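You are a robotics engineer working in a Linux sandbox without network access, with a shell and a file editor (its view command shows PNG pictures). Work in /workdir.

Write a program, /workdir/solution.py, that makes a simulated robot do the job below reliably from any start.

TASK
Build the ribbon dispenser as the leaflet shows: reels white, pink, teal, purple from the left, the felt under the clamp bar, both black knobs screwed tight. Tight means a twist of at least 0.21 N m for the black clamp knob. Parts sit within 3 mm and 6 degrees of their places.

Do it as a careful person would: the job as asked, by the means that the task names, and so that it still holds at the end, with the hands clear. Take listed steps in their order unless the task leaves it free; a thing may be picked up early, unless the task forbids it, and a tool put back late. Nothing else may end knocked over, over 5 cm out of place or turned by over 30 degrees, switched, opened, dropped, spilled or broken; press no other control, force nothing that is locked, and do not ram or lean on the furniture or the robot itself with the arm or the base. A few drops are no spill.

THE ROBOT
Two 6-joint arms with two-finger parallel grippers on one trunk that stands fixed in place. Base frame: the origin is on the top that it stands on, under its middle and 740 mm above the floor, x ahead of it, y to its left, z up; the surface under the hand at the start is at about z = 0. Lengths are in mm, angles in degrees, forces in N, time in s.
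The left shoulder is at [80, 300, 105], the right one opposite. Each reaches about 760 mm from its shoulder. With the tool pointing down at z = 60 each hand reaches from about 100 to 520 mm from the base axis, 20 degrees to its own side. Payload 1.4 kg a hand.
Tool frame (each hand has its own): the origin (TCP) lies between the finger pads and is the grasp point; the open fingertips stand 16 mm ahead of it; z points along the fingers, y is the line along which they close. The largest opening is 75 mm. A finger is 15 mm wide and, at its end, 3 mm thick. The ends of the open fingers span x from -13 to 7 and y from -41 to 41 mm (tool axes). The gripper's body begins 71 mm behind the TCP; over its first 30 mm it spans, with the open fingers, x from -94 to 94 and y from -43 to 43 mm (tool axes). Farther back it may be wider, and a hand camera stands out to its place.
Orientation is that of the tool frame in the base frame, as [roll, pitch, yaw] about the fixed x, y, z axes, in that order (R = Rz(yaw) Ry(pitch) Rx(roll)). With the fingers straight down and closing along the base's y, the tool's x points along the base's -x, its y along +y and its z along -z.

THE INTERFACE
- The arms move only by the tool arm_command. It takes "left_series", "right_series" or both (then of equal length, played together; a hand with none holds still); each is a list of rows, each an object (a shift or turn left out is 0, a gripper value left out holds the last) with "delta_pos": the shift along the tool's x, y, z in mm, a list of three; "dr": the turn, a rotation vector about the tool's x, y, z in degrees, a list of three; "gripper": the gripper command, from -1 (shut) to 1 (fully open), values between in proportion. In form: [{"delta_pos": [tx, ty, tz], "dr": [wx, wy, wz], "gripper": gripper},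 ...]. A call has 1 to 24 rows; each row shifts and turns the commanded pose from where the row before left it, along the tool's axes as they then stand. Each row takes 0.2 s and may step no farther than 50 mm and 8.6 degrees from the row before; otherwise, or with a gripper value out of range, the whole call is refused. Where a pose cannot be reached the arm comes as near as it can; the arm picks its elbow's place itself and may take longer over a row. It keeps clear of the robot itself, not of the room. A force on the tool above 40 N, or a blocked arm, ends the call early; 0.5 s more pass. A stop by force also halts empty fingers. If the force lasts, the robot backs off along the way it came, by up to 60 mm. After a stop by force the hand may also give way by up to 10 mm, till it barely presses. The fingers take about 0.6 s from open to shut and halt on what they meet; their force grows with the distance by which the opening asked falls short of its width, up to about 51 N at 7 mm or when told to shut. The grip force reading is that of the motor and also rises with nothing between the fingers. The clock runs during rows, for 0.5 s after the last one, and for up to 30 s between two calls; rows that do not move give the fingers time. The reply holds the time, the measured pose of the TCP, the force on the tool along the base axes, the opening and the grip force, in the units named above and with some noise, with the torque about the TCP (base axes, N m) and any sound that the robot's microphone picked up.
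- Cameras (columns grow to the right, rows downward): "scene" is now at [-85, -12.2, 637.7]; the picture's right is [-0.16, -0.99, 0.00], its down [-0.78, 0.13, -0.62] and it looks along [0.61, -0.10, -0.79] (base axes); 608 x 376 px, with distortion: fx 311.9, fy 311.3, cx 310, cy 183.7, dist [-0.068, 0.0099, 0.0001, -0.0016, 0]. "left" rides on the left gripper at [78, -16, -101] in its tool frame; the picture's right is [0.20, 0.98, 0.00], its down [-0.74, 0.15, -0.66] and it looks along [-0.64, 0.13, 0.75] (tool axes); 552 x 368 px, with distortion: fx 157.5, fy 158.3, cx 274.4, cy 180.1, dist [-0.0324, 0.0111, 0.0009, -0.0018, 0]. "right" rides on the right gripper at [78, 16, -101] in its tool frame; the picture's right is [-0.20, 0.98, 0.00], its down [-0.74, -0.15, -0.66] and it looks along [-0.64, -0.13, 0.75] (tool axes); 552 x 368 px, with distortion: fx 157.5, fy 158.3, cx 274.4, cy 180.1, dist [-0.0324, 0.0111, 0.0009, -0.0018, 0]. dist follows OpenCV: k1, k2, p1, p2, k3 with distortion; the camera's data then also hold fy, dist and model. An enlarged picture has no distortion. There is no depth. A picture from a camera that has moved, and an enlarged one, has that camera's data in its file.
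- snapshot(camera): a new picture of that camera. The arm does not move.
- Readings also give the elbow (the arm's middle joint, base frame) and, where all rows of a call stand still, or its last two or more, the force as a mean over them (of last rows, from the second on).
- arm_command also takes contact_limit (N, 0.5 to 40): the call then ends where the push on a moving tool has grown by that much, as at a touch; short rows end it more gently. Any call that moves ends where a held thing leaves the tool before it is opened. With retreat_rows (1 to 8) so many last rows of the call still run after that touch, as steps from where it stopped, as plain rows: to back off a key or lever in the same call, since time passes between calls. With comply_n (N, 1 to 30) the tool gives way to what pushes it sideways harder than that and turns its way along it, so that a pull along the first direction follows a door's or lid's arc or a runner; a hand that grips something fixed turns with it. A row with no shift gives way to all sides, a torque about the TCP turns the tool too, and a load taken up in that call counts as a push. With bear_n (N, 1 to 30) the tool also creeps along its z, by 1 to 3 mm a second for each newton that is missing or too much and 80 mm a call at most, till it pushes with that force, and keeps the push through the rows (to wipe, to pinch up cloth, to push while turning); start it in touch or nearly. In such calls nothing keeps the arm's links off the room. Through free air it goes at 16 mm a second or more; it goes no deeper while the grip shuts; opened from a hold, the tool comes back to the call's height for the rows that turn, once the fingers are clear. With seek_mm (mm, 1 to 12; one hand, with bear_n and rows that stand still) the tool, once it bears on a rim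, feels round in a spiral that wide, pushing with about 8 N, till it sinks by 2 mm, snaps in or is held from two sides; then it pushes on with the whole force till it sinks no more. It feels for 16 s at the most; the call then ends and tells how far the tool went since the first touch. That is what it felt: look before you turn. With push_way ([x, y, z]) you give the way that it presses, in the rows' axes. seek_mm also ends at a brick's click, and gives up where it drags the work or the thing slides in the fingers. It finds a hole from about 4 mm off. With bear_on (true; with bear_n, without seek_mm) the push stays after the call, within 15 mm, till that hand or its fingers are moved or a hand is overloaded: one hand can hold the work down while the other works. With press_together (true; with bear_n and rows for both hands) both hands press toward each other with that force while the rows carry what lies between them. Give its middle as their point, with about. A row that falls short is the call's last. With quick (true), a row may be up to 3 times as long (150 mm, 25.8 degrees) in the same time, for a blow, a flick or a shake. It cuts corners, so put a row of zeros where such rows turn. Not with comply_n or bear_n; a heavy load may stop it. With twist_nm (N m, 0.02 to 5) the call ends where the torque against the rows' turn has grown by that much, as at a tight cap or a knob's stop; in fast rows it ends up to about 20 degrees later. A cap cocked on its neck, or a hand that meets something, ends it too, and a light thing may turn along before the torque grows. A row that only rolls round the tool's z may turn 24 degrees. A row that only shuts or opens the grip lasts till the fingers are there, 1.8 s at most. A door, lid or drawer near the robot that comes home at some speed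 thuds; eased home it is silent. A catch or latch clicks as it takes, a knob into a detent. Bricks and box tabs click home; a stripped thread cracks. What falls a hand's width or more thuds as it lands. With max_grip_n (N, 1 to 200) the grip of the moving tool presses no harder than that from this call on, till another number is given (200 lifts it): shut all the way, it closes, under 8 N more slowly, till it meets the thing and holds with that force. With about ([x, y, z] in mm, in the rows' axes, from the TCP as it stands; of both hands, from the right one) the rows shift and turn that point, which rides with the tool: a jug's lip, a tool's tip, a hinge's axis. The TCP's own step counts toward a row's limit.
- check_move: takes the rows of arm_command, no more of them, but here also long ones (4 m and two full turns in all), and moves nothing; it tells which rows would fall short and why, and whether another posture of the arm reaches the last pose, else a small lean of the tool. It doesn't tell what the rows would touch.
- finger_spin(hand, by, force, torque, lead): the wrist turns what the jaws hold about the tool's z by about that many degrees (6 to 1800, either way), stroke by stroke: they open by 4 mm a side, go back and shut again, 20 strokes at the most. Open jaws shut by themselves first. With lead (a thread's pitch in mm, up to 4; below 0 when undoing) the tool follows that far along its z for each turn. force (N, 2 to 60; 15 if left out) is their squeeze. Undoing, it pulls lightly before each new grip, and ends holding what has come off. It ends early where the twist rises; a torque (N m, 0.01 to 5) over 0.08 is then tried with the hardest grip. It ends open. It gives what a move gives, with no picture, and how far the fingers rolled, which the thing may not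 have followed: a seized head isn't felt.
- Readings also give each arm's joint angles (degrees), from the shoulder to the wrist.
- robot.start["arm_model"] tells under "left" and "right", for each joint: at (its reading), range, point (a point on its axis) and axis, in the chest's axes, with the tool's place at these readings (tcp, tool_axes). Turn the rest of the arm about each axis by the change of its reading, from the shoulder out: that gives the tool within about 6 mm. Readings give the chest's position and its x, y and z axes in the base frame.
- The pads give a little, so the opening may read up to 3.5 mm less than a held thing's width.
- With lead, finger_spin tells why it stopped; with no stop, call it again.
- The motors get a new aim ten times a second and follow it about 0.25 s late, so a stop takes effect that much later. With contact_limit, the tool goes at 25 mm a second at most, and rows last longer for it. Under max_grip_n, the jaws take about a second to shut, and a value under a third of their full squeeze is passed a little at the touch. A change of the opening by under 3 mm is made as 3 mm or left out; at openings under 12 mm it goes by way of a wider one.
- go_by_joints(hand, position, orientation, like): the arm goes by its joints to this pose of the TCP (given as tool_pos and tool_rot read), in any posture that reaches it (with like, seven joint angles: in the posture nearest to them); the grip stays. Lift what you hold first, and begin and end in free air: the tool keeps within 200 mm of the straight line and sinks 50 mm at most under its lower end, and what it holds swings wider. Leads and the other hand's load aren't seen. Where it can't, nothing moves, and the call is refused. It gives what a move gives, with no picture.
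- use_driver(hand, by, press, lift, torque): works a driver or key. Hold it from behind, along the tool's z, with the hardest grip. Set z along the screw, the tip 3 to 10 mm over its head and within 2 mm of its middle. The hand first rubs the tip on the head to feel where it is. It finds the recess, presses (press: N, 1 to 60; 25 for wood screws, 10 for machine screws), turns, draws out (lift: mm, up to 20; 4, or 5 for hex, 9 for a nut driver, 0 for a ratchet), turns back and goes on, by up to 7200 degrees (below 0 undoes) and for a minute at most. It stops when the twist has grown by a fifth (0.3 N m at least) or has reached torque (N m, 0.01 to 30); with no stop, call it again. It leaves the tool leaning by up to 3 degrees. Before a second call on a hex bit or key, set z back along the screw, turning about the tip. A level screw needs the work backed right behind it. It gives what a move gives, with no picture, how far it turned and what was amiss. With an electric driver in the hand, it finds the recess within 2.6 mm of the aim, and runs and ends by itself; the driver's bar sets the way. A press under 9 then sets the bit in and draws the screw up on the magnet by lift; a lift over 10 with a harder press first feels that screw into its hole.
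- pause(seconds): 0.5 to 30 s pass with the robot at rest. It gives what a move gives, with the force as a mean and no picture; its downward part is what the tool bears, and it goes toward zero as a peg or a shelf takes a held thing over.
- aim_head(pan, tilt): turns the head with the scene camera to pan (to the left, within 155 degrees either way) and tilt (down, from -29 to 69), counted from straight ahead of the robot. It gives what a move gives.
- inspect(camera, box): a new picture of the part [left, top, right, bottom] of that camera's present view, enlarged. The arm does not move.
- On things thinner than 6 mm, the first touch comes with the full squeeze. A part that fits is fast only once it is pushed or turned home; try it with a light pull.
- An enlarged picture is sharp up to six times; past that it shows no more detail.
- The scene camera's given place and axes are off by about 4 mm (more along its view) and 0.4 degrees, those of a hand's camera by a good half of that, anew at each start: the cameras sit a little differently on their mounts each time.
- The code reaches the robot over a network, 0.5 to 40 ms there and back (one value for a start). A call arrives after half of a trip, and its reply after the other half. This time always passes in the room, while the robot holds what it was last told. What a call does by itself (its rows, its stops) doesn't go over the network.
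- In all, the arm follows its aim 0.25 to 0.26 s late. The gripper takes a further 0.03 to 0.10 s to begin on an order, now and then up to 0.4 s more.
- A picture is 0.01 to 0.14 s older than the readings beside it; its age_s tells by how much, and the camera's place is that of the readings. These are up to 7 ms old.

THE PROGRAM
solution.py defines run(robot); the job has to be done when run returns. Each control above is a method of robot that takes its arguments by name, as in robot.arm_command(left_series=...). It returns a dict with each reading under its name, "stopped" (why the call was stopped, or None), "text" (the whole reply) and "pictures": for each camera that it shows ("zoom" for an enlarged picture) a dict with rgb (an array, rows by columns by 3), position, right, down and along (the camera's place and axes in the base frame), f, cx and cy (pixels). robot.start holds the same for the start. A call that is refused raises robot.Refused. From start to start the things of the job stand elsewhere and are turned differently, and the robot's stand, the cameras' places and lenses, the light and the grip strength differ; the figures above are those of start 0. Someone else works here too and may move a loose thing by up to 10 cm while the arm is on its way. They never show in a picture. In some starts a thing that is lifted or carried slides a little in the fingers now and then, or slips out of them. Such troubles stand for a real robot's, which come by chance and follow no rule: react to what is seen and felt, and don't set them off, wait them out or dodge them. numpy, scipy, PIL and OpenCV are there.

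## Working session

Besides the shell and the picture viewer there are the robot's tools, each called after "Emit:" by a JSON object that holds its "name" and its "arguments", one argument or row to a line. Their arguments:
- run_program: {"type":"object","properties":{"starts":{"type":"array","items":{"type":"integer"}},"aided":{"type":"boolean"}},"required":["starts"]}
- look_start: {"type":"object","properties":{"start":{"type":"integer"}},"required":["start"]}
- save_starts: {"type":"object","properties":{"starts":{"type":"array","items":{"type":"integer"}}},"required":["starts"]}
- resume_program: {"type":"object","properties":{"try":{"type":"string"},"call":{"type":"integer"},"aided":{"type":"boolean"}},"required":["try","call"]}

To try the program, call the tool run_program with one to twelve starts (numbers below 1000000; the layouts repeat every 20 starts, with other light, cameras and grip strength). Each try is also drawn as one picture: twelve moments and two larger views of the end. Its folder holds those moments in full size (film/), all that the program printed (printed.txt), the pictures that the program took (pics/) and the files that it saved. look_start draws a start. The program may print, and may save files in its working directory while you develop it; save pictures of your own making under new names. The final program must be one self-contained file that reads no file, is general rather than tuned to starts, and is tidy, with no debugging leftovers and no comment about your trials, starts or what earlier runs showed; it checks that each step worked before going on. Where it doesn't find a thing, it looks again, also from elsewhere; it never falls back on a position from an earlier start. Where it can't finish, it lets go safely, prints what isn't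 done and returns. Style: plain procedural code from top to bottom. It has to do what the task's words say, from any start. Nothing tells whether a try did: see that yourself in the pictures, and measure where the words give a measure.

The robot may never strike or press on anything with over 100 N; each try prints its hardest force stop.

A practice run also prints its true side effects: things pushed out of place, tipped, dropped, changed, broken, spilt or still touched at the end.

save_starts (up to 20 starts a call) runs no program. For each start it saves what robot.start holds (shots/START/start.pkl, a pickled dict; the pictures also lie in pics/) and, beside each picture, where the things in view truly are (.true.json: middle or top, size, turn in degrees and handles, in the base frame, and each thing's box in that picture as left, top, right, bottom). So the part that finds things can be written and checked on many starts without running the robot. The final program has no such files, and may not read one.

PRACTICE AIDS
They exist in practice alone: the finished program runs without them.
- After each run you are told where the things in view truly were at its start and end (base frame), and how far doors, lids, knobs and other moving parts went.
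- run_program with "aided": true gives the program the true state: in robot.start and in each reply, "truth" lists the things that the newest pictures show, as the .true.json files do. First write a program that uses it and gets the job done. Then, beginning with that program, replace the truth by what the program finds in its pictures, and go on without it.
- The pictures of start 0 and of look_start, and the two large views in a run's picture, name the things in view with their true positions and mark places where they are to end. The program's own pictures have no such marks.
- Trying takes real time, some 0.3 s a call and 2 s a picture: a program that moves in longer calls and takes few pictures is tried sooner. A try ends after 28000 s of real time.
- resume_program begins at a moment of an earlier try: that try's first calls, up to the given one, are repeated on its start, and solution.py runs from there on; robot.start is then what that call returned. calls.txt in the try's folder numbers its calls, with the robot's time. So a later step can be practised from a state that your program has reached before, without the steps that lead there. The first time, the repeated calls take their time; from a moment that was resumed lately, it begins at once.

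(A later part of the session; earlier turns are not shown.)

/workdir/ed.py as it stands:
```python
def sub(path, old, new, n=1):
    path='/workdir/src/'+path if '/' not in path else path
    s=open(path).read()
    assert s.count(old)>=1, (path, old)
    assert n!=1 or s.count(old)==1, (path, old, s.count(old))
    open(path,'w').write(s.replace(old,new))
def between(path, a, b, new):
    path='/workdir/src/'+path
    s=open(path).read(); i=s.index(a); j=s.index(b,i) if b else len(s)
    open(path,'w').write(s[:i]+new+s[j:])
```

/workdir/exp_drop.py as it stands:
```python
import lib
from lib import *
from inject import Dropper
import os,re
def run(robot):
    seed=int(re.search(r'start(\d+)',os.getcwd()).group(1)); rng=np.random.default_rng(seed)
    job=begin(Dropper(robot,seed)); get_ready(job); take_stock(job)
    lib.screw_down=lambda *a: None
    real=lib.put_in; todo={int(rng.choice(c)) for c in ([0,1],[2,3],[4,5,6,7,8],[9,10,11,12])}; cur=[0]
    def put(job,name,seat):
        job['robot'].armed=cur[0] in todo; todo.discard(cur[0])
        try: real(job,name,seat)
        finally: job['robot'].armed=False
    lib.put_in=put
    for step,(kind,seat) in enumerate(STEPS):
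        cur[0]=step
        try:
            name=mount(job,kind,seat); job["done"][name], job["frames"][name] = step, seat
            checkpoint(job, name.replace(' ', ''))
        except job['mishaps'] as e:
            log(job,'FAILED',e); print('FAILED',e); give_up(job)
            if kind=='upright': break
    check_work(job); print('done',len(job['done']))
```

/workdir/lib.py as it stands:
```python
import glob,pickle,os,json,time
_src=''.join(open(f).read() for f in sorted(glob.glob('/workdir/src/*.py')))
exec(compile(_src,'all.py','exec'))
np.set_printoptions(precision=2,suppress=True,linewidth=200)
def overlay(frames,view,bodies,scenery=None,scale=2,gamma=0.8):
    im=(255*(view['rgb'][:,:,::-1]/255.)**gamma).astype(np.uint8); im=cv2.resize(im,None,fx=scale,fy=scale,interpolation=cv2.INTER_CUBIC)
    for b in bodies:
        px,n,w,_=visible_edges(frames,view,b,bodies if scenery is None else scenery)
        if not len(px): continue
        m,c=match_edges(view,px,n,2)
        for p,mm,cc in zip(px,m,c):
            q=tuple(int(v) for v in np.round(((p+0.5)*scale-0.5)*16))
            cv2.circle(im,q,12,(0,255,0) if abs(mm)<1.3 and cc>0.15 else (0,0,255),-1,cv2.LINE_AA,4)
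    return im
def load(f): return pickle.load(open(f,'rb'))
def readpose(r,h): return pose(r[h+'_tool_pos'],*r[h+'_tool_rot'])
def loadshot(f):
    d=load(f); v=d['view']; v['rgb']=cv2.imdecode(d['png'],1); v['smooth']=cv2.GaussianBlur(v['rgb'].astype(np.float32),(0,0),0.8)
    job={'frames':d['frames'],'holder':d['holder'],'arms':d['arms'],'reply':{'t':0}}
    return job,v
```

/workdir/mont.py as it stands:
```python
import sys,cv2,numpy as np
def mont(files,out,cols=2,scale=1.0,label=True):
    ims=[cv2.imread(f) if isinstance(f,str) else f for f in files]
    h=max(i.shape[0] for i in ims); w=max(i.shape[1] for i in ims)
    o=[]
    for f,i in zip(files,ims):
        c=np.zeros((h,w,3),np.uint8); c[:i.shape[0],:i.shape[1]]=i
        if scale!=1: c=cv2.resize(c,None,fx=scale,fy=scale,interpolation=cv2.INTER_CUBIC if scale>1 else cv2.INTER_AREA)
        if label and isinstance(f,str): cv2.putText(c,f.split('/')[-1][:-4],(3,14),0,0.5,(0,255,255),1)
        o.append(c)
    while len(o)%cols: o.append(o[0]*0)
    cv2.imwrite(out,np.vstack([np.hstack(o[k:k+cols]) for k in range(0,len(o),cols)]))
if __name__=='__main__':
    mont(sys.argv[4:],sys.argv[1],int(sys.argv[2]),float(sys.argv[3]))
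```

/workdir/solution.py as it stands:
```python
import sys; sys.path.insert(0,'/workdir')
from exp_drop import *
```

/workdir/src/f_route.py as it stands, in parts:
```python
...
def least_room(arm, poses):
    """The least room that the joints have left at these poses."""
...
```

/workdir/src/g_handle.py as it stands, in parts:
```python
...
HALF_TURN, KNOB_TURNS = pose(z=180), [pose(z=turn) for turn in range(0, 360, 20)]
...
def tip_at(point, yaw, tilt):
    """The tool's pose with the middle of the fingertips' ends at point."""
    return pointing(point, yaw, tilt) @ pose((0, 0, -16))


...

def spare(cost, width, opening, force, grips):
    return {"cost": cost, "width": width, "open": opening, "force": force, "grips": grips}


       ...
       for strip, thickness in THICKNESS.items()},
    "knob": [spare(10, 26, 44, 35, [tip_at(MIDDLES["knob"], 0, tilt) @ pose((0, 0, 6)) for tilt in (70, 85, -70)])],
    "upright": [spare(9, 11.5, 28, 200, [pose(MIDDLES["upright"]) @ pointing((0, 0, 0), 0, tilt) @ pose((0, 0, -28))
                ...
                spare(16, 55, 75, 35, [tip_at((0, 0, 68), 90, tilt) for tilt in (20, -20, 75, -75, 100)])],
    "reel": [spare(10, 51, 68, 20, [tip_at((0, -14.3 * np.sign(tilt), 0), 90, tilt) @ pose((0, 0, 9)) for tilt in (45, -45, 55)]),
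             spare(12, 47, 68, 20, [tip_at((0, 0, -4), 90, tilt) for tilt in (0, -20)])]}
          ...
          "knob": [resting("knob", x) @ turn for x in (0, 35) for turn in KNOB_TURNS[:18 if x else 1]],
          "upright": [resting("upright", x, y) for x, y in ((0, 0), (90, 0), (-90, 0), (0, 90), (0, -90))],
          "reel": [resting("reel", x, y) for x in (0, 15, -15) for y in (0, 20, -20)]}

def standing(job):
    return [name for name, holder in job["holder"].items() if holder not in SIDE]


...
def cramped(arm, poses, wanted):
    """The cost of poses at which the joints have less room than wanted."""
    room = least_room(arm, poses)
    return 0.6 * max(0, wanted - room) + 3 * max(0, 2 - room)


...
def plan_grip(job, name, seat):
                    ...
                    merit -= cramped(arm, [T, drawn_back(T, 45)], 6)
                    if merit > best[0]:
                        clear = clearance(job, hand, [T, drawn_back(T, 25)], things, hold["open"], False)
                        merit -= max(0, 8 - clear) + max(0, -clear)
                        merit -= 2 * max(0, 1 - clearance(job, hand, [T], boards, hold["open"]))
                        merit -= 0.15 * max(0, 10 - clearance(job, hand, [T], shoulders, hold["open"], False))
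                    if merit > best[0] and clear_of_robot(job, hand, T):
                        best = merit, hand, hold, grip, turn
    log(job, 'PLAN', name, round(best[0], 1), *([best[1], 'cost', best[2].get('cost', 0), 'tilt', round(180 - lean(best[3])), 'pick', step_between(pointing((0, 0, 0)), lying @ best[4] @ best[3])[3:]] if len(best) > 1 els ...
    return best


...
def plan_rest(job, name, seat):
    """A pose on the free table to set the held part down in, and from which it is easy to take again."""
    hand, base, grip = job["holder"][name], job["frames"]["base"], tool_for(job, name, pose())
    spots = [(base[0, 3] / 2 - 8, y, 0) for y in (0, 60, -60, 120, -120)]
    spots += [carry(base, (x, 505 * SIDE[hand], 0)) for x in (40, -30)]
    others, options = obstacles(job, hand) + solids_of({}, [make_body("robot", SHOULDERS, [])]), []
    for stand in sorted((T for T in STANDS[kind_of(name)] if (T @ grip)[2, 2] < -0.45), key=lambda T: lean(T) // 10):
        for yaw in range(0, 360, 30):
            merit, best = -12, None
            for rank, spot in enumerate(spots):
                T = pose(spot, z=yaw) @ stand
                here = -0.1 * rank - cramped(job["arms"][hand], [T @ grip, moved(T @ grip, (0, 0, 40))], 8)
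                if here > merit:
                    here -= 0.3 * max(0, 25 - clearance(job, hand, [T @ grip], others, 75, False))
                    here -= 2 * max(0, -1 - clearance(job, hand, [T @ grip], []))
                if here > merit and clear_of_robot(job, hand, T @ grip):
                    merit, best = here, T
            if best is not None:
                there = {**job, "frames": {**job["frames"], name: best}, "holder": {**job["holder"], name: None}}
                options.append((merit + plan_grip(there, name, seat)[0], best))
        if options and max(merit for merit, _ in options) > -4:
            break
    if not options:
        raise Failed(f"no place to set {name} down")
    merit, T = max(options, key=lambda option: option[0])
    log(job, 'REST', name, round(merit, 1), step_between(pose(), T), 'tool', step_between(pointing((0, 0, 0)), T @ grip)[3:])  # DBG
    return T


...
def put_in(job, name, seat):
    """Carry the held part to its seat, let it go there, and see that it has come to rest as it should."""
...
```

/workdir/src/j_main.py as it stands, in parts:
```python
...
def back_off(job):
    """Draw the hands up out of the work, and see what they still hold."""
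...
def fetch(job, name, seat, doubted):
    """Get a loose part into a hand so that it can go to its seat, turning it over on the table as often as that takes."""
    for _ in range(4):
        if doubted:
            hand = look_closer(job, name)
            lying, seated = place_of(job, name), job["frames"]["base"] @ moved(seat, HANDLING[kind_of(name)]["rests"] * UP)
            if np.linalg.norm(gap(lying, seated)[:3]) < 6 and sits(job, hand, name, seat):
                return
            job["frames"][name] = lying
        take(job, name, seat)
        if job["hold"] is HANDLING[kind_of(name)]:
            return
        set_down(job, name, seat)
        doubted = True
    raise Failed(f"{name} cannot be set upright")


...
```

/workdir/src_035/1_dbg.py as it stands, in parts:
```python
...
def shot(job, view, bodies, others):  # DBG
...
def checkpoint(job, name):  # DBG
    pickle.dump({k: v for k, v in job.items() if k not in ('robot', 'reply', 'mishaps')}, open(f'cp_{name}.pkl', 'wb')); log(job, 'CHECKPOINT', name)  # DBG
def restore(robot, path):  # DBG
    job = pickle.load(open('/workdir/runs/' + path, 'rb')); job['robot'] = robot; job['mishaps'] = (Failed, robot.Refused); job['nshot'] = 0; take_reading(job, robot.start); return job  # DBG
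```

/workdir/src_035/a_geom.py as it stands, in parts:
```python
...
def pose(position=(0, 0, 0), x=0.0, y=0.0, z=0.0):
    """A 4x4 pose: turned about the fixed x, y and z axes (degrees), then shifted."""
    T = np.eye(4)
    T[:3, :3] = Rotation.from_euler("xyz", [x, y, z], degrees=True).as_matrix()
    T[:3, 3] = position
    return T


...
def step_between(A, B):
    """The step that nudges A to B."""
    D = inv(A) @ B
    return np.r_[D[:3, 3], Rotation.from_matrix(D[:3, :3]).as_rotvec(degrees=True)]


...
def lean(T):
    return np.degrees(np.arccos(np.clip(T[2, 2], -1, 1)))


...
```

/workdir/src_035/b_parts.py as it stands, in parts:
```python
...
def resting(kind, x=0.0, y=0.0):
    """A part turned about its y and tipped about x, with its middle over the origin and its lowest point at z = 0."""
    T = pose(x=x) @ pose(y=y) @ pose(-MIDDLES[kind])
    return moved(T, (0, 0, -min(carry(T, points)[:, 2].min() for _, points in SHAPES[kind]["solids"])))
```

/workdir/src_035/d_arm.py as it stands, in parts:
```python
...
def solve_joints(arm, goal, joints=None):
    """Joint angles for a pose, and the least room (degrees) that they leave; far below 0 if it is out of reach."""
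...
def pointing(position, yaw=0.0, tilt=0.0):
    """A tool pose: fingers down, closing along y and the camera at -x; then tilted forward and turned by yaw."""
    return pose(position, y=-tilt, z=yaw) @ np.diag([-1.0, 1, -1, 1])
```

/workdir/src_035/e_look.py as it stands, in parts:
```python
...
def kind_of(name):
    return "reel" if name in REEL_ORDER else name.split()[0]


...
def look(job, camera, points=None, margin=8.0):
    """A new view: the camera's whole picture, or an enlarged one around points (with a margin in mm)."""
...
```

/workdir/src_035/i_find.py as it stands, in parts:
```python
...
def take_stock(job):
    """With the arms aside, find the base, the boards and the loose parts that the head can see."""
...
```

View /tmp/m.png

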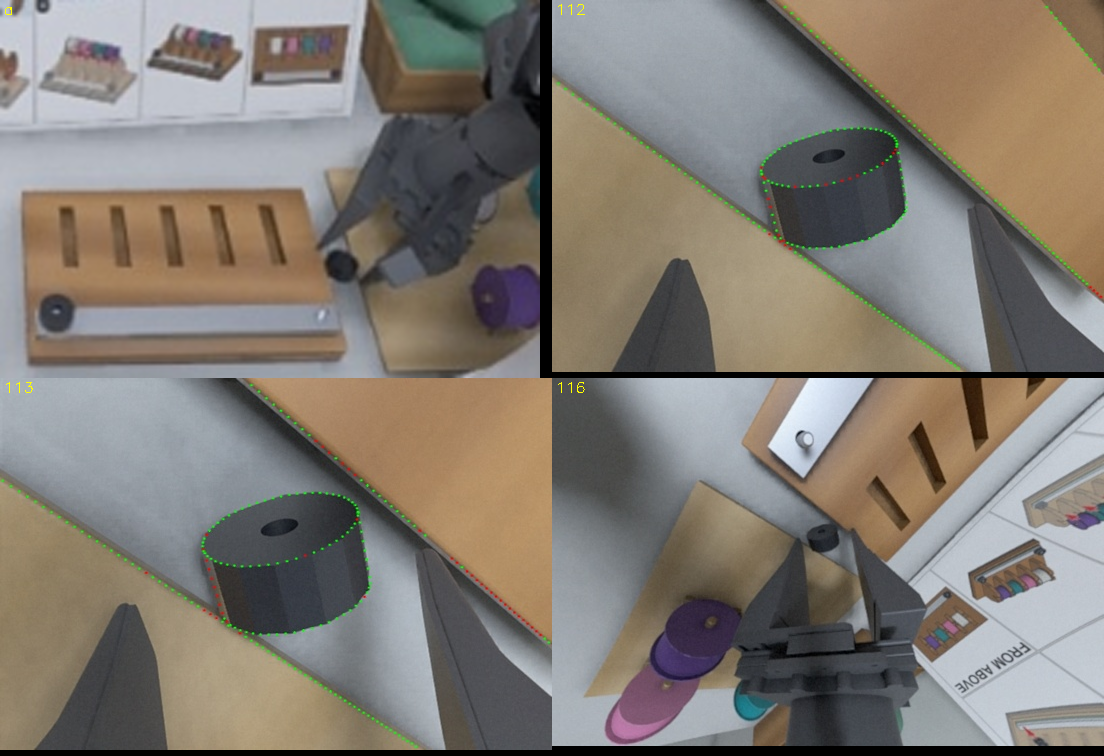

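```bash
cd /workdir && cat tp.py && python3 - <<'E'
from ed import *
between('g_handle.py','    "knob": [spare(10, 26, 44','    "reel": [spare(10, 51','''    "knob": [spare(10, 26, 38, 35, [tip_at(MIDDLES["knob"], 0, tilt) @ pose((0, 0, 6)) for tilt in (70, 85, -70)]),
             spare(14, 13, 24, 25, [tip_at(MIDDLES["knob"] + 3 * UP * (0, 0, 0), 0, 0) @ pose(x=90) @ pose((0, 0, 0))])],
    "upright": [spare(9, 11.5, 28, 200, [pose(MIDDLES["upright"]) @ pointing((0, 0, 0), 0, tilt) @ pose((0, 0, -28))
                                         for tilt in (50, -45, 0)]),
                spare(11, 11.5, 28, 200, [pose(MIDDLES["upright"]) @ pointing((0, 0, 0), 0, tilt) @ pose((0, 0, -30))
                                          for tilt in (135, -135, 90, -90)]),
                spare(13, 59, 75, 35, [tip_at((0, 3 * np.sign(tilt), 3), 90, tilt) for tilt in (-125, 125, -105, -90, -70)])],
''')
sub('g_handle.py','''[tip_at(MIDDLES["knob"] + 3 * UP * (0, 0, 0), 0, 0) @ pose(x=90) @ pose((0, 0, 0))]''','''[pose(MIDDLES["knob"], x=90) @ tip_at((0, 0, tip), 0, 0) for tip in (-3, 5)]''')
E
export OMP_NUM_THREADS=1 OPENBLAS_NUM_THREADS=1; time python3 tp.py 034 upright 2>&1 | cut -c1-220 | tail -32
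```

```text
from lib import *
import lib,sys
out=[]
lib.log=lambda j,*a: out.append(' '.join(str(x) for x in a))
lib.clear_of_robot=lambda *a: True
for f in sorted(glob.glob('st/'+sys.argv[1]+'*.pkl')):
    F,H,A,name=load(f); job={'frames':F,'holder':H,'arms':A,'done':{},'reply':{'t':0}}; kind=kind_of(name)
    if len(sys.argv)>2 and kind not in sys.argv[2]: continue
    seat=[s for k,s in STEPS if kind_of(k)==kind][-2 if kind in('upright','reel','knob') else 0]
    print(f[3:-4],name,step_between(pose(),F[name]))
    for _ in range(3):
        t=time.time(); p=plan_grip(job,name,seat); print('   ',out[-1],round(time.time()-t))
        if len(p)==1 or p[2] is HANDLING[kind]: break
        _,hand,hold,grip,turn=p; F[name]=F[name]@turn; F[hand]=F[name]@grip; hand_over(job,name,hand); A[hand]['opening']=hold['width']; t=time.time()
        try: T=plan_rest(job,name,seat)
        except Failed as e: print('   ',e); break
        print('   ',out[-1],round(time.time()-t)); F[name]=T; H[name]=None
    REST upright 3 -16.4 [ 253.44 -623.99    5.84   69.28   69.28   69.28] tool [  23.49    0.   -178.46] 1
    PLAN upright 3 -15.9 right cost 13 tilt 105 pick [  23.49    0.   -178.46] 0
    REST upright 3 -16.4 [ 253.44 -623.99    5.84   69.28   69.28   69.28] tool [  23.49    0.   -178.46] 1
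    PLAN upright 3 -15.9 right cost 13 tilt 105 pick [  23.49    0.   -178.46] 0
    REST upright 3 -16.4 [ 253.44 -623.99    5.84   69.28   69.28   69.28] tool [  23.49    0.   -178.46] 1
034_start4_79 upright 4 [325.29  52.41   0.47   0.04   0.02 179.77]
    PLAN upright 4 0.1 left cost 0 tilt 25 pick [  0.06 -24.97   0.22] 0
034_start5_42 upright 3 [357.5    3.08  29.79  89.24 -13.51 -13.5 ]
    PLAN upright 3 -14.2 left cost 13 tilt 105 pick [  9.55  12.94 -72.35] 0
    REST upright 3 -14.0 [150.1   16.44   5.84   0.   127.28 127.28] tool [-11.77  11.77  89.44] 1
    PLAN upright 3 -13.9 left cost 13 tilt 105 pick [-11.77  11.77  89.44] 0
    REST upright 3 -14.0 [150.1   16.44   5.84   0.   127.28 127.28] tool [-11.77  11.77  89.44] 1
    PLAN upright 3 -13.9 left cost 13 tilt 105 pick [-11.77  11.77  89.44] 0
    REST upright 3 -14.0 [150.1   16.44   5.84   0.   127.28 127.28] tool [-11.77  11.77  89.44] 1
034_start5_74 upright 4 [ 376.99  283.84   18.89  -52.96    0.61 -171.97]
    PLAN upright 4 -0.7 left cost 0 tilt 40 pick [-0.38 -5.76  0.08] 0
034_start6_26 upright 2 [383.5   28.09  29.78  89.94  -2.3   -2.15]
    PLAN upright 2 -16.5 right cost 13 tilt 70 pick [-15.09 -16.01 -86.23] 0
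    REST upright 2 -14.4 [ 196.17 -120.      5.84   69.28  -69.28  -69.28] tool [ -0. -20.   0.] 1
    PLAN upright 2 -14.0 left cost 13 tilt 90 pick [-0. -0.  0.] 0
    REST upright 2 -14.2 [152.61 -43.56   5.84   0.   127.28 127.28] tool [-0. -0. 90.] 1
    PLAN upright 2 -14.2 left cost 13 tilt 90 pick [-0. -0. 90.] 0
    REST upright 2 -14.2 [152.61 -43.56   5.84   0.   127.28 127.28] tool [-0. -0. 90.] 1
034_start6_58 upright 3 [349.83 -60.01  10.47  -0.02   1.19   0.31]
    PLAN upright 3 0.0 left cost 0 tilt 25 pick [ -0.05 -23.81  -0.31] 0
034_start8_54 upright 2 [375.44 177.76  21.96  90.03   1.03   1.09]
    PLAN upright 2 -14.5 left cost 13 tilt 90 pick [  0.    -0.06 -91.35] 0
    REST upright 2 -14.2 [149.98 -43.56   5.84   0.   127.28 127.28] tool [-0. -0. 90.] 1
    PLAN upright 2 -14.2 left cost 13 tilt 90 pick [-0. -0. 90.] 0
    REST upright 2 -14.2 [149.98 -43.56   5.84   0.   127.28 127.28] tool [-0. -0. 90.] 1
    PLAN upright 2 -14.2 left cost 13 tilt 90 pick [-0. -0. 90.] 0
    REST upright 2 -14.2 [149.98 -43.56   5.84   0.   127.28 127.28] tool [-0. -0. 90.] 1
real	0m15.880s
user	0m15.788s
sys	0m0.046s
```

```bash
cd /workdir && python3 - <<'E'
from ed import *
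sub('g_handle.py','''[tip_at((0, 3 * np.sign(tilt), 3), 90, tilt) for tilt in (-125, 125, -105, -90, -70)])],''','''[tip_at((0, y, 5), 90, tilt) for y, tilt in ((-0.5, -125), (0.5, 125))]),
                spare(18, 59, 75, 35, [tip_at((0, -2, 5), 90, tilt) for tilt in (-90, -105, -70)])],''')
sub('g_handle.py','((0, 0), (90, 0), (-90, 0), (0, 90), (0, -90))','((0, 0), (0, 90), (0, -90), (0, 180), (90, 0), (-90, 0))')
sub('j_main.py','    for _ in range(4):\n        if doubted:','    for _ in range(5):\n        if doubted:')
E
sed -i 's/for _ in range(3):/for _ in range(5):/' tp.py; export OMP_NUM_THREADS=1 OPENBLAS_NUM_THREADS=1; time python3 tp.py 034 upright 2>&1 | cut -c1-120 | grep -v "cost 0 tilt 25" | head -60
```

```text
034_start0_56 upright 3 [364.22 115.99   0.21  -0.02   0.     1.87]
034_start0_88 upright 5 [365.8   44.73  15.98   0.     0.05 179.12]
034_start1_29 upright 1 [359.19 -13.07  22.63  -0.81  -0.75 178.04]
034_start1_61 upright 2 [386.62 167.18  22.02  90.    -2.24  -2.22]
    PLAN upright 2 -18.6 left cost 18 tilt 90 pick [ -0.01  -0.02 -87.16] 0
    REST upright 2 -14.0 [332.98 480.22   5.84  87.75  23.51  23.51] tool [  -0.    0. -120.] 1
    PLAN upright 2 -13.5 left cost 13 tilt 125 pick [ 18.3  -31.7   58.05] 0
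    REST upright 2 -12.3 [354.76 442.49  78.   155.88  90.    -0.  ] tool [  70.32   18.84 -135.09] 1
    PLAN upright 2 -11.8 left cost 11 tilt 135 pick [-23.51 -40.73 -56.77] 0
    REST upright 2 -11.5 [148.69   0.    78.   155.88  90.    -0.  ] tool [ 46.7  -26.96 112.74] 1
    PLAN upright 2 -11.5 left cost 11 tilt 135 pick [ 23.51  40.73 -56.77] 0
    REST upright 2 -11.1 [170.47  37.73  39.7   90.73  52.38 -90.73] tool [ 46.7  -26.96 112.74] 1
    PLAN upright 2 -11.1 right cost 9 tilt 45 pick [-23.51 -40.73 -56.77] 0
    REST upright 2 -2.0 [ 281.99 -567.31    0.      0.      0.    180.  ] tool [  68.88    0.   -166.3 ] 1
034_start2_59 upright 1 [321.05 213.14  21.98  89.96   3.39   3.51]
    PLAN upright 1 -18.6 left cost 18 tilt 90 pick [  0.06  -0.07 -94.39] 0
    REST upright 1 -14.0 [269.97 468.07   5.84  80.93  46.72  46.72] tool [  -0.    0. -150.] 1
    PLAN upright 1 -13.5 left cost 13 tilt 125 pick [  9.16 -34.19  29.05] 0
    REST upright 1 -12.3 [307.7  446.29  78.   155.88  90.    -0.  ] tool [  70.32   18.84 -135.09] 1
    PLAN upright 1 -11.8 left cost 11 tilt 135 pick [-23.51 -40.73 -56.77] 0
    REST upright 1 -11.4 [125.81   0.    78.   173.87  46.59  -0.  ] tool [ 57.99 -15.54 140.  ] 1
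    PLAN upright 1 -11.4 left cost 11 tilt 135 pick [ 11.78  43.95 -28.43] 0
    REST upright 1 -11.1 [147.59  37.73  39.7   90.73  52.38 -90.73] tool [ 46.7  -26.96 112.74] 1
    PLAN upright 1 -11.1 right cost 9 tilt 45 pick [-23.51 -40.73 -56.77] 0
    REST upright 1 -2.0 [ 237.52 -563.7     0.      0.      0.    180.  ] tool [  68.88    0.   -166.3 ] 1
034_start2_91 upright 4 [289.48 135.68  27.35  87.46 -17.75 -16.75]
    PLAN upright 4 -23.8 left cost 13 tilt 125 pick [ 34.67 -24.56 108.04] 0
    REST upright 4 -12.3 [307.7  446.29  78.   155.88  90.    -0.  ] tool [  70.32   18.84 -135.09] 1
    PLAN upright 4 -11.8 left cost 11 tilt 135 pick [-23.51 -40.73 -56.77] 0
    REST upright 4 -5.4 [259.48 408.58  39.7  -46.72 -80.93 -46.72] tool [-23.51  40.73  56.77] 1
    PLAN upright 4 -1.6 left cost 0 tilt 48 pick [  43.64   25.19 -113.68] 0
034_start3_59 upright 1 [325.9  180.16   7.57  -0.8    8.55   5.44]
034_start3_91 upright 4 [345. 193. 100.   0.   0.   0.]
034_start4_47 upright 3 [302.2  -78.28  30.12  90.61   0.02   1.11]
    PLAN upright 3 -13.6 left cost 13 tilt 125 pick [ 26.21 -27.6   86.56] 0
    REST upright 3 -13.9 [235.17 386.54  78.   155.88  90.    -0.  ] tool [  70.32   18.84 -135.09] 1
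    PLAN upright 3 -13.3 left cost 13 tilt 125 pick [ 14.39 -53.7   27.64] 0
    REST upright 3 -11.6 [122.54   0.    78.    90.   155.88  -0.  ] tool [ 70.32 -18.84 135.09] 1
    PLAN upright 3 -11.6 left cost 11 tilt 135 pick [ 23.51 -40.73  56.77] 0
    REST upright 3 -6.2 [235.17 342.98  39.7  -69.28 -69.28 -69.28] tool [-35.18  35.18  84.92] 1
    PLAN upright 3 -2.5 left cost 0 tilt 48 pick [ 32.85  32.85 -85.58] 0
034_start4_79 upright 4 [325.29  52.41   0.47   0.04   0.02 179.77]
034_start5_42 upright 3 [357.5    3.08  29.79  89.24 -13.51 -13.5 ]
    PLAN upright 3 -13.5 left cost 13 tilt 125 pick [ 22.21  30.12 -70.38] 0
    REST upright 3 -11.8 [150.1 -60.   78.    0.  180.    0. ] tool [ 42.89 -42.89  82.39] 1
    PLAN upright 3 -11.6 left cost 11 tilt 135 pick [  0. -45.   0.] 0
    REST upright 3 -11.5 [150.1    0.    78.   155.88  90.    -0.  ] tool [ 46.7  -26.96 112.74] 1
    PLAN upright 3 -11.5 left cost 11 tilt 135 pick [ 23.51  40.73 -56.77] 0
    REST upright 3 -11.0 [112.37  81.78  39.7   23.51  87.75 -23.51] tool [ 11.78 -43.95  28.43] 1
    PLAN upright 3 -10.9 right cost 9 tilt 50 pick [-10.47  39.07  28.76] 0
    REST upright 3 -0.3 [ 150.1 -120.     0.     0.     0.     0. ] tool [ -0. -50.  -0.] 1
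034_start5_74 upright 4 [ 376.99  283.84   18.89  -52.96    0.61 -171.97]
    PLAN upright 4 -0.7 left cost 0 tilt 40 pick [-0.38 -5.76  0.08] 0
034_start6_26 upright 2 [383.5   28.09  29.78  89.94  -2.3   -2.15]
    PLAN upright 2 -13.7 left cost 13 tilt 125 pick [ 28.23 -27.02  89.68] 0
    REST upright 2 -12.3 [358.3  444.79  78.   155.88  90.    -0.  ] tool [  70.32   18.84 -135.09] 1
    PLAN upright 2 -11.8 left cost 11 tilt 135 pick [-23.51 -40.73 -56.77] 0
    REST upright 2 -11.5 [152.61   0.    78.   155.88  90.    -0.  ] tool [ 46.7  -26.96 112.74] 1
    PLAN upright 2 -11.5 left cost 11 tilt 135 pick [ 23.51  40.73 -56.77] 0
    REST upright 2 -11.0 [114.88  81.78  39.7   23.51  87.75 -23.51] tool [ 11.78 -43.95  28.43] 1
real	0m28.020s
user	0m27.968s
sys	0m0.028s
```

```bash
cd /workdir && python3 - <<'E'
from ed import *
between('g_handle.py','def spare(cost','def standing(job)','''def spare(cost, width, opening, force, grips, stands):
    return {"cost": cost, "width": width, "open": opening, "force": force, "grips": grips, "stands": stands}


def by_faces(tilts):
    return [pose(MIDDLES["upright"]) @ pointing((0, 0, 0), 0, tilt) @ pose((0, 0, -28)) for tilt in tilts]


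# Ways to set a part down so that it can be taken to its seat. For a part that has fallen there are spare grips, each
# with the ways to set it down that bring it a step nearer: an upright goes from its face onto its head, side and foot.
STANDS = {**{strip: [resting(strip, y=y) for y in (0, 45, -45)] for strip in THICKNESS},
          "knob": [resting("knob", x) @ turn for x in (0, 35) for turn in KNOB_TURNS[:18 if x else 1]],
          "upright": [resting("upright")], "reel": [resting("reel", x, y) for x in (0, 15, -15) for y in (0, 20, -20)]}
SPARE_GRIPS = {
    **{strip: [spare(10, thickness, 24, 15, [pose(MIDDLES[strip], y=y) @ tip_at((0, 24, 0), -90, 10) for y in (90, -90)],
                     STANDS[strip])] for strip, thickness in THICKNESS.items()},
    "knob": [spare(10, 26, 38, 35, [tip_at(MIDDLES["knob"], 0, tilt) @ pose((0, 0, 6)) for tilt in (70, 85, -70)], STANDS["knob"]),
             spare(15, 13, 24, 25, [pose(MIDDLES["knob"], x=90) @ tip_at((0, 0, tip), 0, 0) for tip in (-3, 5)],
                   [resting("knob", 90)])],
    "upright": [spare(8, 11.5, 28, 200, by_faces((50, -45, 0)), STANDS["upright"]),
                spare(11, 11.5, 28, 200, by_faces((135, -135, 90, -90)), [resting("upright", y=y) for y in (90, -90)]),
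                spare(14, 59, 75, 35, [tip_at((0, y, 5), 90, tilt) for y, tilt in ((-0.5, -125), (0.5, 125))],
                      [resting("upright", y=180)]),
                spare(18, 59, 75, 35, [tip_at((0, -2, 5), 90, tilt) for tilt in (-90, -105, -70)], [resting("upright", 90)])],
    "reel": [spare(10, 51, 68, 20, [tip_at((0, -14.3 * np.sign(tilt), 0), 90, tilt) @ pose((0, 0, 9)) for tilt in (45, -45, 55)],
                   STANDS["reel"]),
             spare(12, 47, 68, 20, [tip_at((0, 0, -4), 90, tilt) for tilt in (0, -20)], STANDS["reel"])]}


''')
sub('g_handle.py','''    for stand in sorted((T for T in STANDS[kind_of(name)] if (T @ grip)[2, 2] < -0.45), key=lambda T: lean(T) // 10):
''','''    for stand in (T for T in job["hold"].get("stands", STANDS[kind_of(name)]) if (T @ grip)[2, 2] < -0.45):
''')
sub('g_handle.py','''    """The cost of poses at which the joints have less room than wanted."""
    room = least_room(arm, poses)
    return 0.6 * max(0, wanted - room) + 3 * max(0, 2 - room)''','''    """The cost of poses at which the joints have less room than wanted."""
    room = least_room(arm, poses)
    return 0.6 * max(0, wanted - room) + 3 * max(0, 2 - room)''')
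sub('g_handle.py',"""'tool', step_between(pointing((0, 0, 0)), T @ grip)[3:])""","""'z', (T @ grip)[:3, 2], solve_joints(job['arms'][hand], T @ grip)[0].round())""")
sub('g_handle.py',"""'pick', step_between(pointing((0, 0, 0)), lying @ best[4] @ best[3])[3:]]""","""'z', (lying @ best[4] @ best[3])[:3, 2], solve_joints(job['arms'][best[1]], lying @ best[4] @ best[3])[0].round()]""")
E
sed -i "s/hand_over(job,name,hand); A/job['hold']=hold; hand_over(job,name,hand); A/" tp.py; export OMP_NUM_THREADS=1 OPENBLAS_NUM_THREADS=1; time python3 tp.py 034 upright 2>&1 | cut -c1-150 | grep -v "cost 0 tilt 25" | sed -n 4,40p; python3 -c "
from lib import *
F,H,A,name=load(sorted(glob.glob('st/034*'))[0]); print(A['left']['range'].T)"
```

```text
034_start1_61 upright 2 [386.62 167.18  22.02  90.    -2.24  -2.22]
    PLAN upright 2 -18.6 left cost 18 tilt 90 z [ 0.  0. -1.] [ 16.  18. 104.  58.  90. 103.] 0
    REST upright 2 -15.0 [332.98 480.22   5.84  87.75  23.51  23.51] z [-0. -0. -1.] [-40.  17. 109.  54.  90.  80.] 1
    PLAN upright 2 -14.5 left cost 14 tilt 125 z [ 0.29 -0.5  -0.82] [ -44.   22.  105.   63.   56. -107.] 0
    REST upright 2 -12.3 [354.76 442.49  78.   155.88  90.    -0.  ] z [ 0.71 -0.41 -0.57] [-58.  10. 131.  37.  35.  94.] 0
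    PLAN upright 2 -11.8 left cost 11 tilt 135 z [ 0.35  0.61 -0.71] [-12. -10. 137.  19. 122.  38.] 0
    REST upright 2 -11.7 [317.03 464.27  39.7  110.4  -29.58 110.4 ] z [ 0.61 -0.35 -0.71] [-57.   9. 130.  38.  45.  95.] 0
    PLAN upright 2 -11.2 left cost 11 tilt 135 z [ 0.61 -0.35 -0.71] [-44.   1. 123.  40.  47. -68.] 0
    REST upright 2 -10.1 [170.47  37.73  39.7   90.73  52.38 -90.73] z [-0.35 -0.61 -0.71] [ 56.  -7. 132.  32.  50. -56.] 1
    PLAN upright 2 -10.1 right cost 8 tilt 45 z [ 0.35  0.61 -0.71] [ 80. -21. 146.  12. 104.  15.] 0
    REST upright 2 -2.0 [ 281.99 -567.31    0.      0.      0.    180.  ] z [ 0.71 -0.   -0.71] [-79.   7. 132.  30.  46. 106.] 0
034_start2_59 upright 1 [321.05 213.14  21.98  89.96   3.39   3.51]
    PLAN upright 1 -18.6 left cost 18 tilt 90 z [ 0.  0. -1.] [ 11.   2. 124.  55.  90. 105.] 0
    REST upright 1 -15.0 [269.97 468.07   5.84  80.93  46.72  46.72] z [-0. -0. -1.] [-47.   2. 127.  51.  90. 103.] 1
    PLAN upright 1 -14.5 left cost 14 tilt 125 z [ 0.5  -0.29 -0.82] [-52.   0. 131.  43.  55. -80.] 0
    REST upright 1 -12.3 [307.7  446.29  78.   155.88  90.    -0.  ] z [ 0.71 -0.41 -0.57] [-67.  10. 131.  50.  36.  77.] 0
    PLAN upright 1 -11.8 left cost 11 tilt 135 z [ 0.35  0.61 -0.71] [-16. -22. 146.  20. 120.  35.] 0
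    REST upright 1 -11.7 [269.97 468.07  39.7  110.4  -29.58 110.4 ] z [ 0.61 -0.35 -0.71] [-66.   8. 132.  47.  45.  81.] 0
    PLAN upright 1 -11.2 left cost 11 tilt 135 z [ 0.61 -0.35 -0.71] [-52.  -3. 127.  48.  46. -79.] 0
    REST upright 1 -10.1 [147.59  37.73  39.7   90.73  52.38 -90.73] z [-0.35 -0.61 -0.71] [ 60. -11. 135.  29.  52. -50.] 1
    PLAN upright 1 -10.1 right cost 8 tilt 45 z [ 0.35  0.61 -0.71] [ 86. -22. 146.  14. 108.  19.] 0
    REST upright 1 -2.0 [ 237.52 -563.7     0.      0.      0.    180.  ] z [ 0.71 -0.   -0.71] [-88.   7. 131.  40.  45.  93.] 0
034_start2_91 upright 4 [289.48 135.68  27.35  87.46 -17.75 -16.75]
    PLAN upright 4 -24.8 left cost 14 tilt 125 z [-0.21 -0.55 -0.81] [ 22.   4. 122.  53.  54. -90.] 0
    REST upright 4 -12.3 [307.7  446.29  78.   155.88  90.    -0.  ] z [ 0.71 -0.41 -0.57] [-67.  10. 131.  50.  36.  77.] 0
    PLAN upright 4 -11.8 left cost 11 tilt 135 z [ 0.35  0.61 -0.71] [-16. -22. 146.  20. 120.  35.] 0
    REST upright 4 -4.9 [329.48 408.56  39.7  -46.72 -80.93 -46.72] z [-0.35  0.61 -0.71] [ -0.  29. 105.  73. 128. -51.] 0
    PLAN upright 4 -1.6 left cost 0 tilt 48 z [ 0.33 -0.58 -0.74] [-60.  31. 108.  65.  55.  52.] 0
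034_start3_59 upright 1 [325.9  180.16   7.57  -0.8    8.55   5.44]
034_start3_91 upright 4 [345. 193. 100.   0.   0.   0.]
034_start4_47 upright 3 [302.2  -78.28  30.12  90.61   0.02   1.11]
    PLAN upright 3 -14.6 left cost 14 tilt 125 z [ 0.02 -0.56 -0.83] [ 53.  23. 100.  29.  71. -32.] 0
    REST upright 3 -14.9 [235.17 386.54  78.   155.88  90.    -0.  ] z [ 0.71 -0.41 -0.57] [-82.  -1. 144.  64.  41.  55.] 0
    PLAN upright 3 -14.3 left cost 14 tilt 125 z [ 0.71 -0.41 -0.57] [-65. -20. 139.  69.  35. -99.] 0
    REST upright 3 -11.6 [122.54   0.    78.    90.   155.88  -0.  ] z [-0.71 -0.41 -0.57] [ 55.   9. 113.  66.  35. -99.] 0
    PLAN upright 3 -11.6 left cost 11 tilt 135 z [ 0.35 -0.61 -0.71] [ 87. -21. 147.  13. 109.  20.] 0
    REST upright 3 -6.7 [235.17 342.98  39.7  -69.28 -69.28 -69.28] z [ 0.    0.71 -0.71] [ 25.   1. 141.  61. 130. -56.] 0
[[-148.  -88.    2.  -88.    2. -118.]
 [ 173.  118.  175.   88.  178.  118.]]
real	0m16.028s
user	0m15.974s
sys	0m0.040s
```

```bash
cd /workdir && grep -E "REST" runs/036*/log.txt | cut -c1-120; ls runs/036_start2/cp_mishap*; grep -E " 374\.[0-9] s" runs/036_start2/calls.txt; grep "CHECKPOINT mishap" runs/036_start2/log.txt | head -5
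python3 - <<'E'
from ed import *
between('g_handle.py','    "upright": [spare(8,','    "reel": [spare(10, 51','''    "upright": [spare(8, 11.5, 28, 200, by_faces((50, -45, 0)), STANDS["upright"]),
                spare(10, 27, 33, 25, [pose((0, 0, 65), y=-6 * side) @ tip_at((18.5 * side, 0, 0), 90, tilt)
                                       for tilt in (52, -52) for side in (-1, 1)], STANDS["upright"]),
                spare(13, 11.5, 28, 200, by_faces((135, -135, 90, -90)), [resting("upright", y=y) for y in (90, -90)]),
                spare(15, 59, 75, 35, [tip_at((0, -2, 5), 90, tilt) for tilt in (-90, -105, -70, 90)], [resting("upright", x) for x in (90, -90)])],
''')
E
export OMP_NUM_THREADS=1 OPENBLAS_NUM_THREADS=1; time python3 tp.py 034 upright 2>&1 | cut -c1-150 | grep -v "cost 0 tilt 25" | sed -n 4,40p
```

```text
runs/036_start1/log.txt: 608.3 REST purple -0.0 [148.5  60.   26.    0.    0.    0. ] tool [-34.79 -34.75 -85.11]
runs/036_start2/log.txt: 336.4 REST upright 5 -12.9 [ 281.43 -563.74    5.84   69.28  -69.28  -69.28] tool [-0.    0.74 
runs/036_start2/cp_mishap119.pkl
runs/036_start2/cp_mishap138.pkl
runs/036_start2/cp_mishap148.pkl
runs/036_start2/cp_mishap158.pkl
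runs/036_start2/cp_mishap168.pkl
runs/036_start2/cp_mishap178.pkl
runs/036_start2/cp_mishap188.pkl
runs/036_start2/cp_mishap198.pkl
runs/036_start2/cp_mishap44.pkl
runs/036_start2/cp_mishap78.pkl
335 374.6 s arm_command
336 374.6 s snapshot
337 374.7 s snapshot
338 374.7 s snapshot
  95.8 CHECKPOINT mishap44
 172.0 CHECKPOINT mishap78
 282.3 CHECKPOINT mishap119
 374.6 CHECKPOINT mishap138
 420.8 CHECKPOINT mishap148
034_start1_61 upright 2 [386.62 167.18  22.02  90.    -2.24  -2.22]
    PLAN upright 2 -15.6 left cost 15 tilt 90 z [ 0.  0. -1.] [ 16.  18. 104.  58.  90. 103.] 0
    REST upright 2 -10.9 [148.69 -43.56   5.84   0.   127.28 127.28] z [ 0. -0. -1.] [ 77.  30.  91.  59.  90. -13.] 1
    PLAN upright 2 -10.9 left cost 10 tilt 52 z [ 0.06 -0.61 -0.79] [ 64. -13. 147.  10.  78. -16.] 0
    REST upright 2 -0.7 [354.76 442.49   0.     0.     0.    60.  ] z [ 0.65 -0.45 -0.61] [-57.   9. 131.  43.  38.  95.] 0
034_start2_59 upright 1 [321.05 213.14  21.98  89.96   3.39   3.51]
    PLAN upright 1 -12.5 right cost 10 tilt 52 z [-0.11  0.61 -0.79] [ 55.  35.  83.  33.  64. -39.] 0
    REST upright 1 -2.2 [ 307.52 -563.71    0.      0.      0.    120.  ] z [ 0.71  0.34 -0.61] [-74.  32.  98.  61.  39.  68.] 0
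034_start2_91 upright 4 [289.48 135.68  27.35  87.46 -17.75 -16.75]
    PLAN upright 4 -16.5 right cost 10 tilt 52 z [ 0.29  0.52 -0.8 ] [ 59.  13. 115.  15.  89.  -3.] 0
    REST upright 4 -2.2 [ 307.52 -563.71    0.      0.      0.    120.  ] z [ 0.65  0.45 -0.61] [-74.  32. 100.  71.  42.  68.] 0
034_start3_59 upright 1 [325.9  180.16   7.57  -0.8    8.55   5.44]
034_start3_91 upright 4 [345. 193. 100.   0.   0.   0.]
034_start4_47 upright 3 [302.2  -78.28  30.12  90.61   0.02   1.11]
    PLAN upright 3 -16.8 right cost 15 tilt 90 z [ 0.01  0.01 -1.  ] [ 47.  20. 100.  59.  90. -43.] 0
    REST upright 3 -12.9 [ 270.57 -623.42    5.84   69.28  -69.28  -69.28] z [-0.  0. -1.] [-52.  33.  86.  61.  90. -52.] 1
    PLAN upright 3 -12.3 right cost 10 tilt 52 z [ 0.61  0.06 -0.79] [-78.  15. 115.  46.  52. -82.] 0
    REST upright 3 -2.4 [ 297.   -623.99    0.      0.      0.     90.  ] z [ 0.79 -0.06 -0.61] [-79.  19. 118.  23.  40. 107.] 0
034_start4_79 upright 4 [325.29  52.41   0.47   0.04   0.02 179.77]
034_start5_42 upright 3 [357.5    3.08  29.79  89.24 -13.51 -13.5 ]
    PLAN upright 3 -15.8 left cost 15 tilt 105 z [-0.08 -0.25 -0.97] [ 34.  27.  93.  55.  76. 107.] 0
    REST upright 3 -12.5 [328.04 445.43   5.84  69.28 -69.28 -69.28] z [-0.26  0.   -0.97] [-22.  33.  91.  70.  96. -22.] 1
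    PLAN upright 3 -11.9 left cost 10 tilt 52 z [ 0.61  0.06 -0.79] [-52. -18. 149.  21.  64. -39.] 0
    REST upright 3 -0.7 [354.47 445.67   0.     0.     0.    60.  ] z [ 0.65 -0.45 -0.61] [-58.   9. 130.  43.  38.  94.] 0
034_start5_74 upright 4 [ 376.99  283.84   18.89  -52.96    0.61 -171.97]
    PLAN upright 4 -0.7 left cost 0 tilt 40 z [ 0.1   0.01 -0.99] [ 3. 26. 87. 62. 91.  2.] 0
034_start6_26 upright 2 [383.5   28.09  29.78  89.94  -2.3   -2.15]
    PLAN upright 2 -12.5 right cost 10 tilt 52 z [-0.03  0.61 -0.79] [ 31.  17. 108.  36.  57. -56.] 0
    REST upright 2 -2.2 [ 364.14 -565.19    0.      0.      0.    120.  ] z [ 0.71  0.34 -0.61] [-66.  34.  95.  53.  38.  81.] 0
034_start6_58 upright 3 [349.83 -60.01  10.47  -0.02   1.19   0.31]
034_start8_54 upright 2 [375.44 177.76  21.96  90.03   1.03   1.09]
    PLAN upright 2 -12.5 right cost 10 tilt 52 z [-0.08  0.61 -0.79] [ 47.  36.  81.  36.  62. -43.] 0
    REST upright 2 -2.2 [ 356.34 -563.93    0.      0.      0.    120.  ] z [ 0.71  0.34 -0.61] [-67.  33.  96.  54.  38.  79.] 0
real	0m6.286s
user	0m6.226s
sys	0m0.044s
```

```bash
cd /workdir && cat > exp_res.py <<'E'
import lib
from lib import *
def go(robot,cp,step,name):
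    job=restore(robot,cp); lib.screw_down=lambda *a: None
    back_off(job); take_stock(job); kind,seat=STEPS[step]
    try:
        fetch(job,name,seat,True)
        if job['holder'][name] in SIDE: put_in(job,name,seat)
        print('OK')
    except job['mishaps'] as e:
        log(job,'MISHAP',e); print('mishap',e)
        for c in ('scene','left','right'): shot(job,look(job,c),[],[])
        checkpoint(job,'mishap')
E
printf "import sys; sys.path.insert(0,'/workdir')\nfrom exp_res import *\ndef run(robot): go(robot,'036_start2/cp_mishap138.pkl',4,'upright 5')\n" > solution.py
```

```text
(no output)
```

Emit:
{"name": "resume_program", "arguments": {
  "try": "036_start2",
  "call": 338
}}

```text
start 2: the program ran to its end; ended at 421 s after 32 calls; force stops 0; side effects: none; picture: runs/037_start2/film.png
truly, at the start (base frame, mm): wooden upright middle [326.0, 324.0, 47.0], turned -85.0 degrees; wooden upright middle [330.0, 278.0, 47.0], turned -85.0 degrees; wooden upright middle [334.0, 232.0, 47.0], turned -85.0 degrees; wooden upright middle [338.0, 186.0, 47.0], turned -85.0 degrees; wooden upright middle [342.0, 140.0, 47.0], turned -85.0 degrees; white lace reel middle [325.0, -325.0, 34.0], turned 0.0 degrees; teal ribbon reel middle [325.0, -415.0, 34.0], turned 0.0 degrees; purple ribbon reel middle [225.0, -325.0, 34.0], turned 0.0 degrees; green felt strip middle [190.0, 219.0, 19.0], turned -85.0 degrees; silver clamp bar middle [245.0, 224.0, 20.0], turned -85.0 degrees; black clamp knob middle [129.0, -247.0, 7.0], turned 57.0 degrees; black clamp knob middle [306.0, -246.0, 15.0], turned 47.0 degrees; board of uprights middle [279.0, 227.0, 8.0], turned -85.0 degrees; small pink lace top middle [552.0, 277.0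, 31.0], its own corners (two of the hem, then the upper outer ends) [[568.0, 350.0, 10.0], [616.0, 185.0, 2.0], [547.0, 252.0, 1.0], [533.0, 273.0, 1.0]], the middle of its top edge [612.0, 247.0, 2.0], 15% lying open; board of reels middle [275.0, -345.0, 7.0], turned -90.0 degrees; green shorts middle [546.0, -388.0, 37.0], its own corners (two of the hem, then the upper outer ends) [[508.0, -364.0, 1.0], [527.0, -450.0, 2.0], [577.0, -412.0, 2.0], [592.0, -363.0, 1.0]], the middle of its top edge [638.0, -382.0, 6.0], 24% lying open
truly, at the end (base frame, mm): wooden upright middle [326.0, 324.0, 47.0], turned -85.0 degrees; wooden upright middle [330.0, 278.0, 47.0], turned -85.0 degrees; wooden upright middle [334.0, 232.0, 47.0], turned -85.0 degrees; wooden upright middle [338.0, 186.0, 47.0], turned -85.0 degrees; wooden upright middle [274.0, -568.0, 6.0], turned 168.0 degrees; white lace reel middle [325.0, -325.0, 34.0], turned 0.0 degrees; pink ribbon reel middle [225.0, -415.0, 34.0], turned 0.0 degrees; teal ribbon reel middle [325.0, -415.0, 34.0], turned 0.0 degrees; purple ribbon reel middle [225.0, -325.0, 34.0], turned 0.0 degrees; green felt strip middle [210.0, -60.0, 27.0], turned -90.0 degrees; silver clamp bar middle [210.0, -59.0, 33.0], turned -90.0 degrees; black clamp knob middle [210.0, -164.0, 49.0], turned 18.0 degrees; black clamp knob middle [210.0, 44.0, 49.0], turned 112.0 degrees; board of reels middle [275.0, -345.0, 7.0], turned -90.0 degrees; small blue lace top middle [544.0, -576.0, 32.0], its own corners (two of the hem, then the upper outer ends) [[465.0, -583.0, 6.0], [479.0, -532.0, 1.0], [550.0, -496.0, 41.0], [621.0, -582.0, 1.0]], the middle of its top edge [557.0, -534.0, 59.0], 13% lying open; board of uprights middle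 [279.0, 227.0, 8.0], turned -85.0 degrees
mishap upright 5 is not in the hand as it should be
```

```bash
cd /workdir && grep -vE "guess|SPOT|shot" runs/037_start2/log.txt | tail -14 | sed "s/\[\"right joints.*//; s/{'base.*'upright 5'/{/; s/'white.*'purple': [0-9.]*//" | cut -c1-200; n=$(ls runs/037_start2/o/*.jpg | tail -8); echo $n; python3 mont.py /tmp/m.png 3 1 $(ls runs/037_start2/o/*.jpg | tail -18 | head -4) $(ls runs/037_start2/o/*.jpg | tail -3 | sed -n '1p;3p')
```

```text
 411.6 fit {: 0.92, } right: [-0.42 -1.14 -0.25  0.06 -0.    0.13] +-[0.49 0.45 0.58 0.21 0.35 0.15]
 411.6 fit {: 0.85, } right: [-0.28 -0.18  0.58  0.01 -0.05  0.01] +-[1.68 1.68 1.67 0.47 0.47 0.48] upright 5: [-0.28  0.63  1.33 -0.56  0.28  0.08] +-[1.75 1.73 1.71 0.49 0.5  0.51]
 413.3 send right 3 at [ 223.42 -545.33   42.82] lag [ 1.06 -0.52 -1.06  0.15 -0.43  0.21] F [0.9, -1.3, 2.3] w 32.8  
 413.3 fit {: 0.85, } right: [-0.05 -0.07 -0.02  0.01 -0.    0.  ] +-[1.68 1.68 1.67 0.48 0.48 0.48] upright 5: [-0.14 -0.11  0.08  0.07  0.05 -0.02] +-[1.74 1.73 1.69 0.49 0.5  0.5 ]
 414.6 send right 3 at [ 223.44 -546.65   20.01] lag [ 0.9   0.78 -1.36  0.15 -0.61  0.21] F [0.4, -1.8, 3.2] w 32.8  
 415.5 send right 1 at [ 222.84 -544.74   17.71] lag [ 1.36  0.12  0.49 -0.01 -0.67  0.11] F [2.7, -1.4, 2.0] w 32.8  
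 416.2 send right 1 at [ 222.94 -544.05   17.82] lag [ 1.71 -1.24  2.24 -0.24 -0.62 -0.07] F [0.7, 0.4, -0.7] w 32.8  
 416.2 fit {: 0.86, } right: [ 0.2   0.02  0.08 -0.    0.02 -0.  ] +-[1.67 1.68 1.67 0.48 0.48 0.48] upright 5: [ 0.02  0.42 -0.24  0.06 -0.1  -0.07] +-[1.73 1.73 1.69 0.49 0.51 0.5 ]
 417.1 send right 1 at [ 224.32 -545.31   20.12] lag [ 0.94 -1.23  2.03 -0.31 -0.67 -0.28] F [-0.5, -4.1, -1.5] w 32.8  
 417.1 GRIP upright 5 [-0.72  0.01  0.31 -0.21  0.04 -0.12]
 419.1 grip right 0 -> 0.0 40.6 F [0.1, -1.4, 1.1] 
 420.4 send right 4 at [ 224.54 -544.72   48.2 ] lag [ 0.74 -1.93  3.73 -0.38 -0.56  0.16] F [0.8, -0.9, -1.1] w 0.0  
 420.4 MISHAP upright 5 is not in the hand as it should be
 420.4 CHECKPOINT mishap
runs/037_start2/o/003.jpg runs/037_start2/o/004.jpg runs/037_start2/o/005.jpg runs/037_start2/o/006.jpg runs/037_start2/o/007.jpg runs/037_start2/o/008.jpg runs/037_start2/o/009.jpg runs/037_start2/o/010.jpg
```

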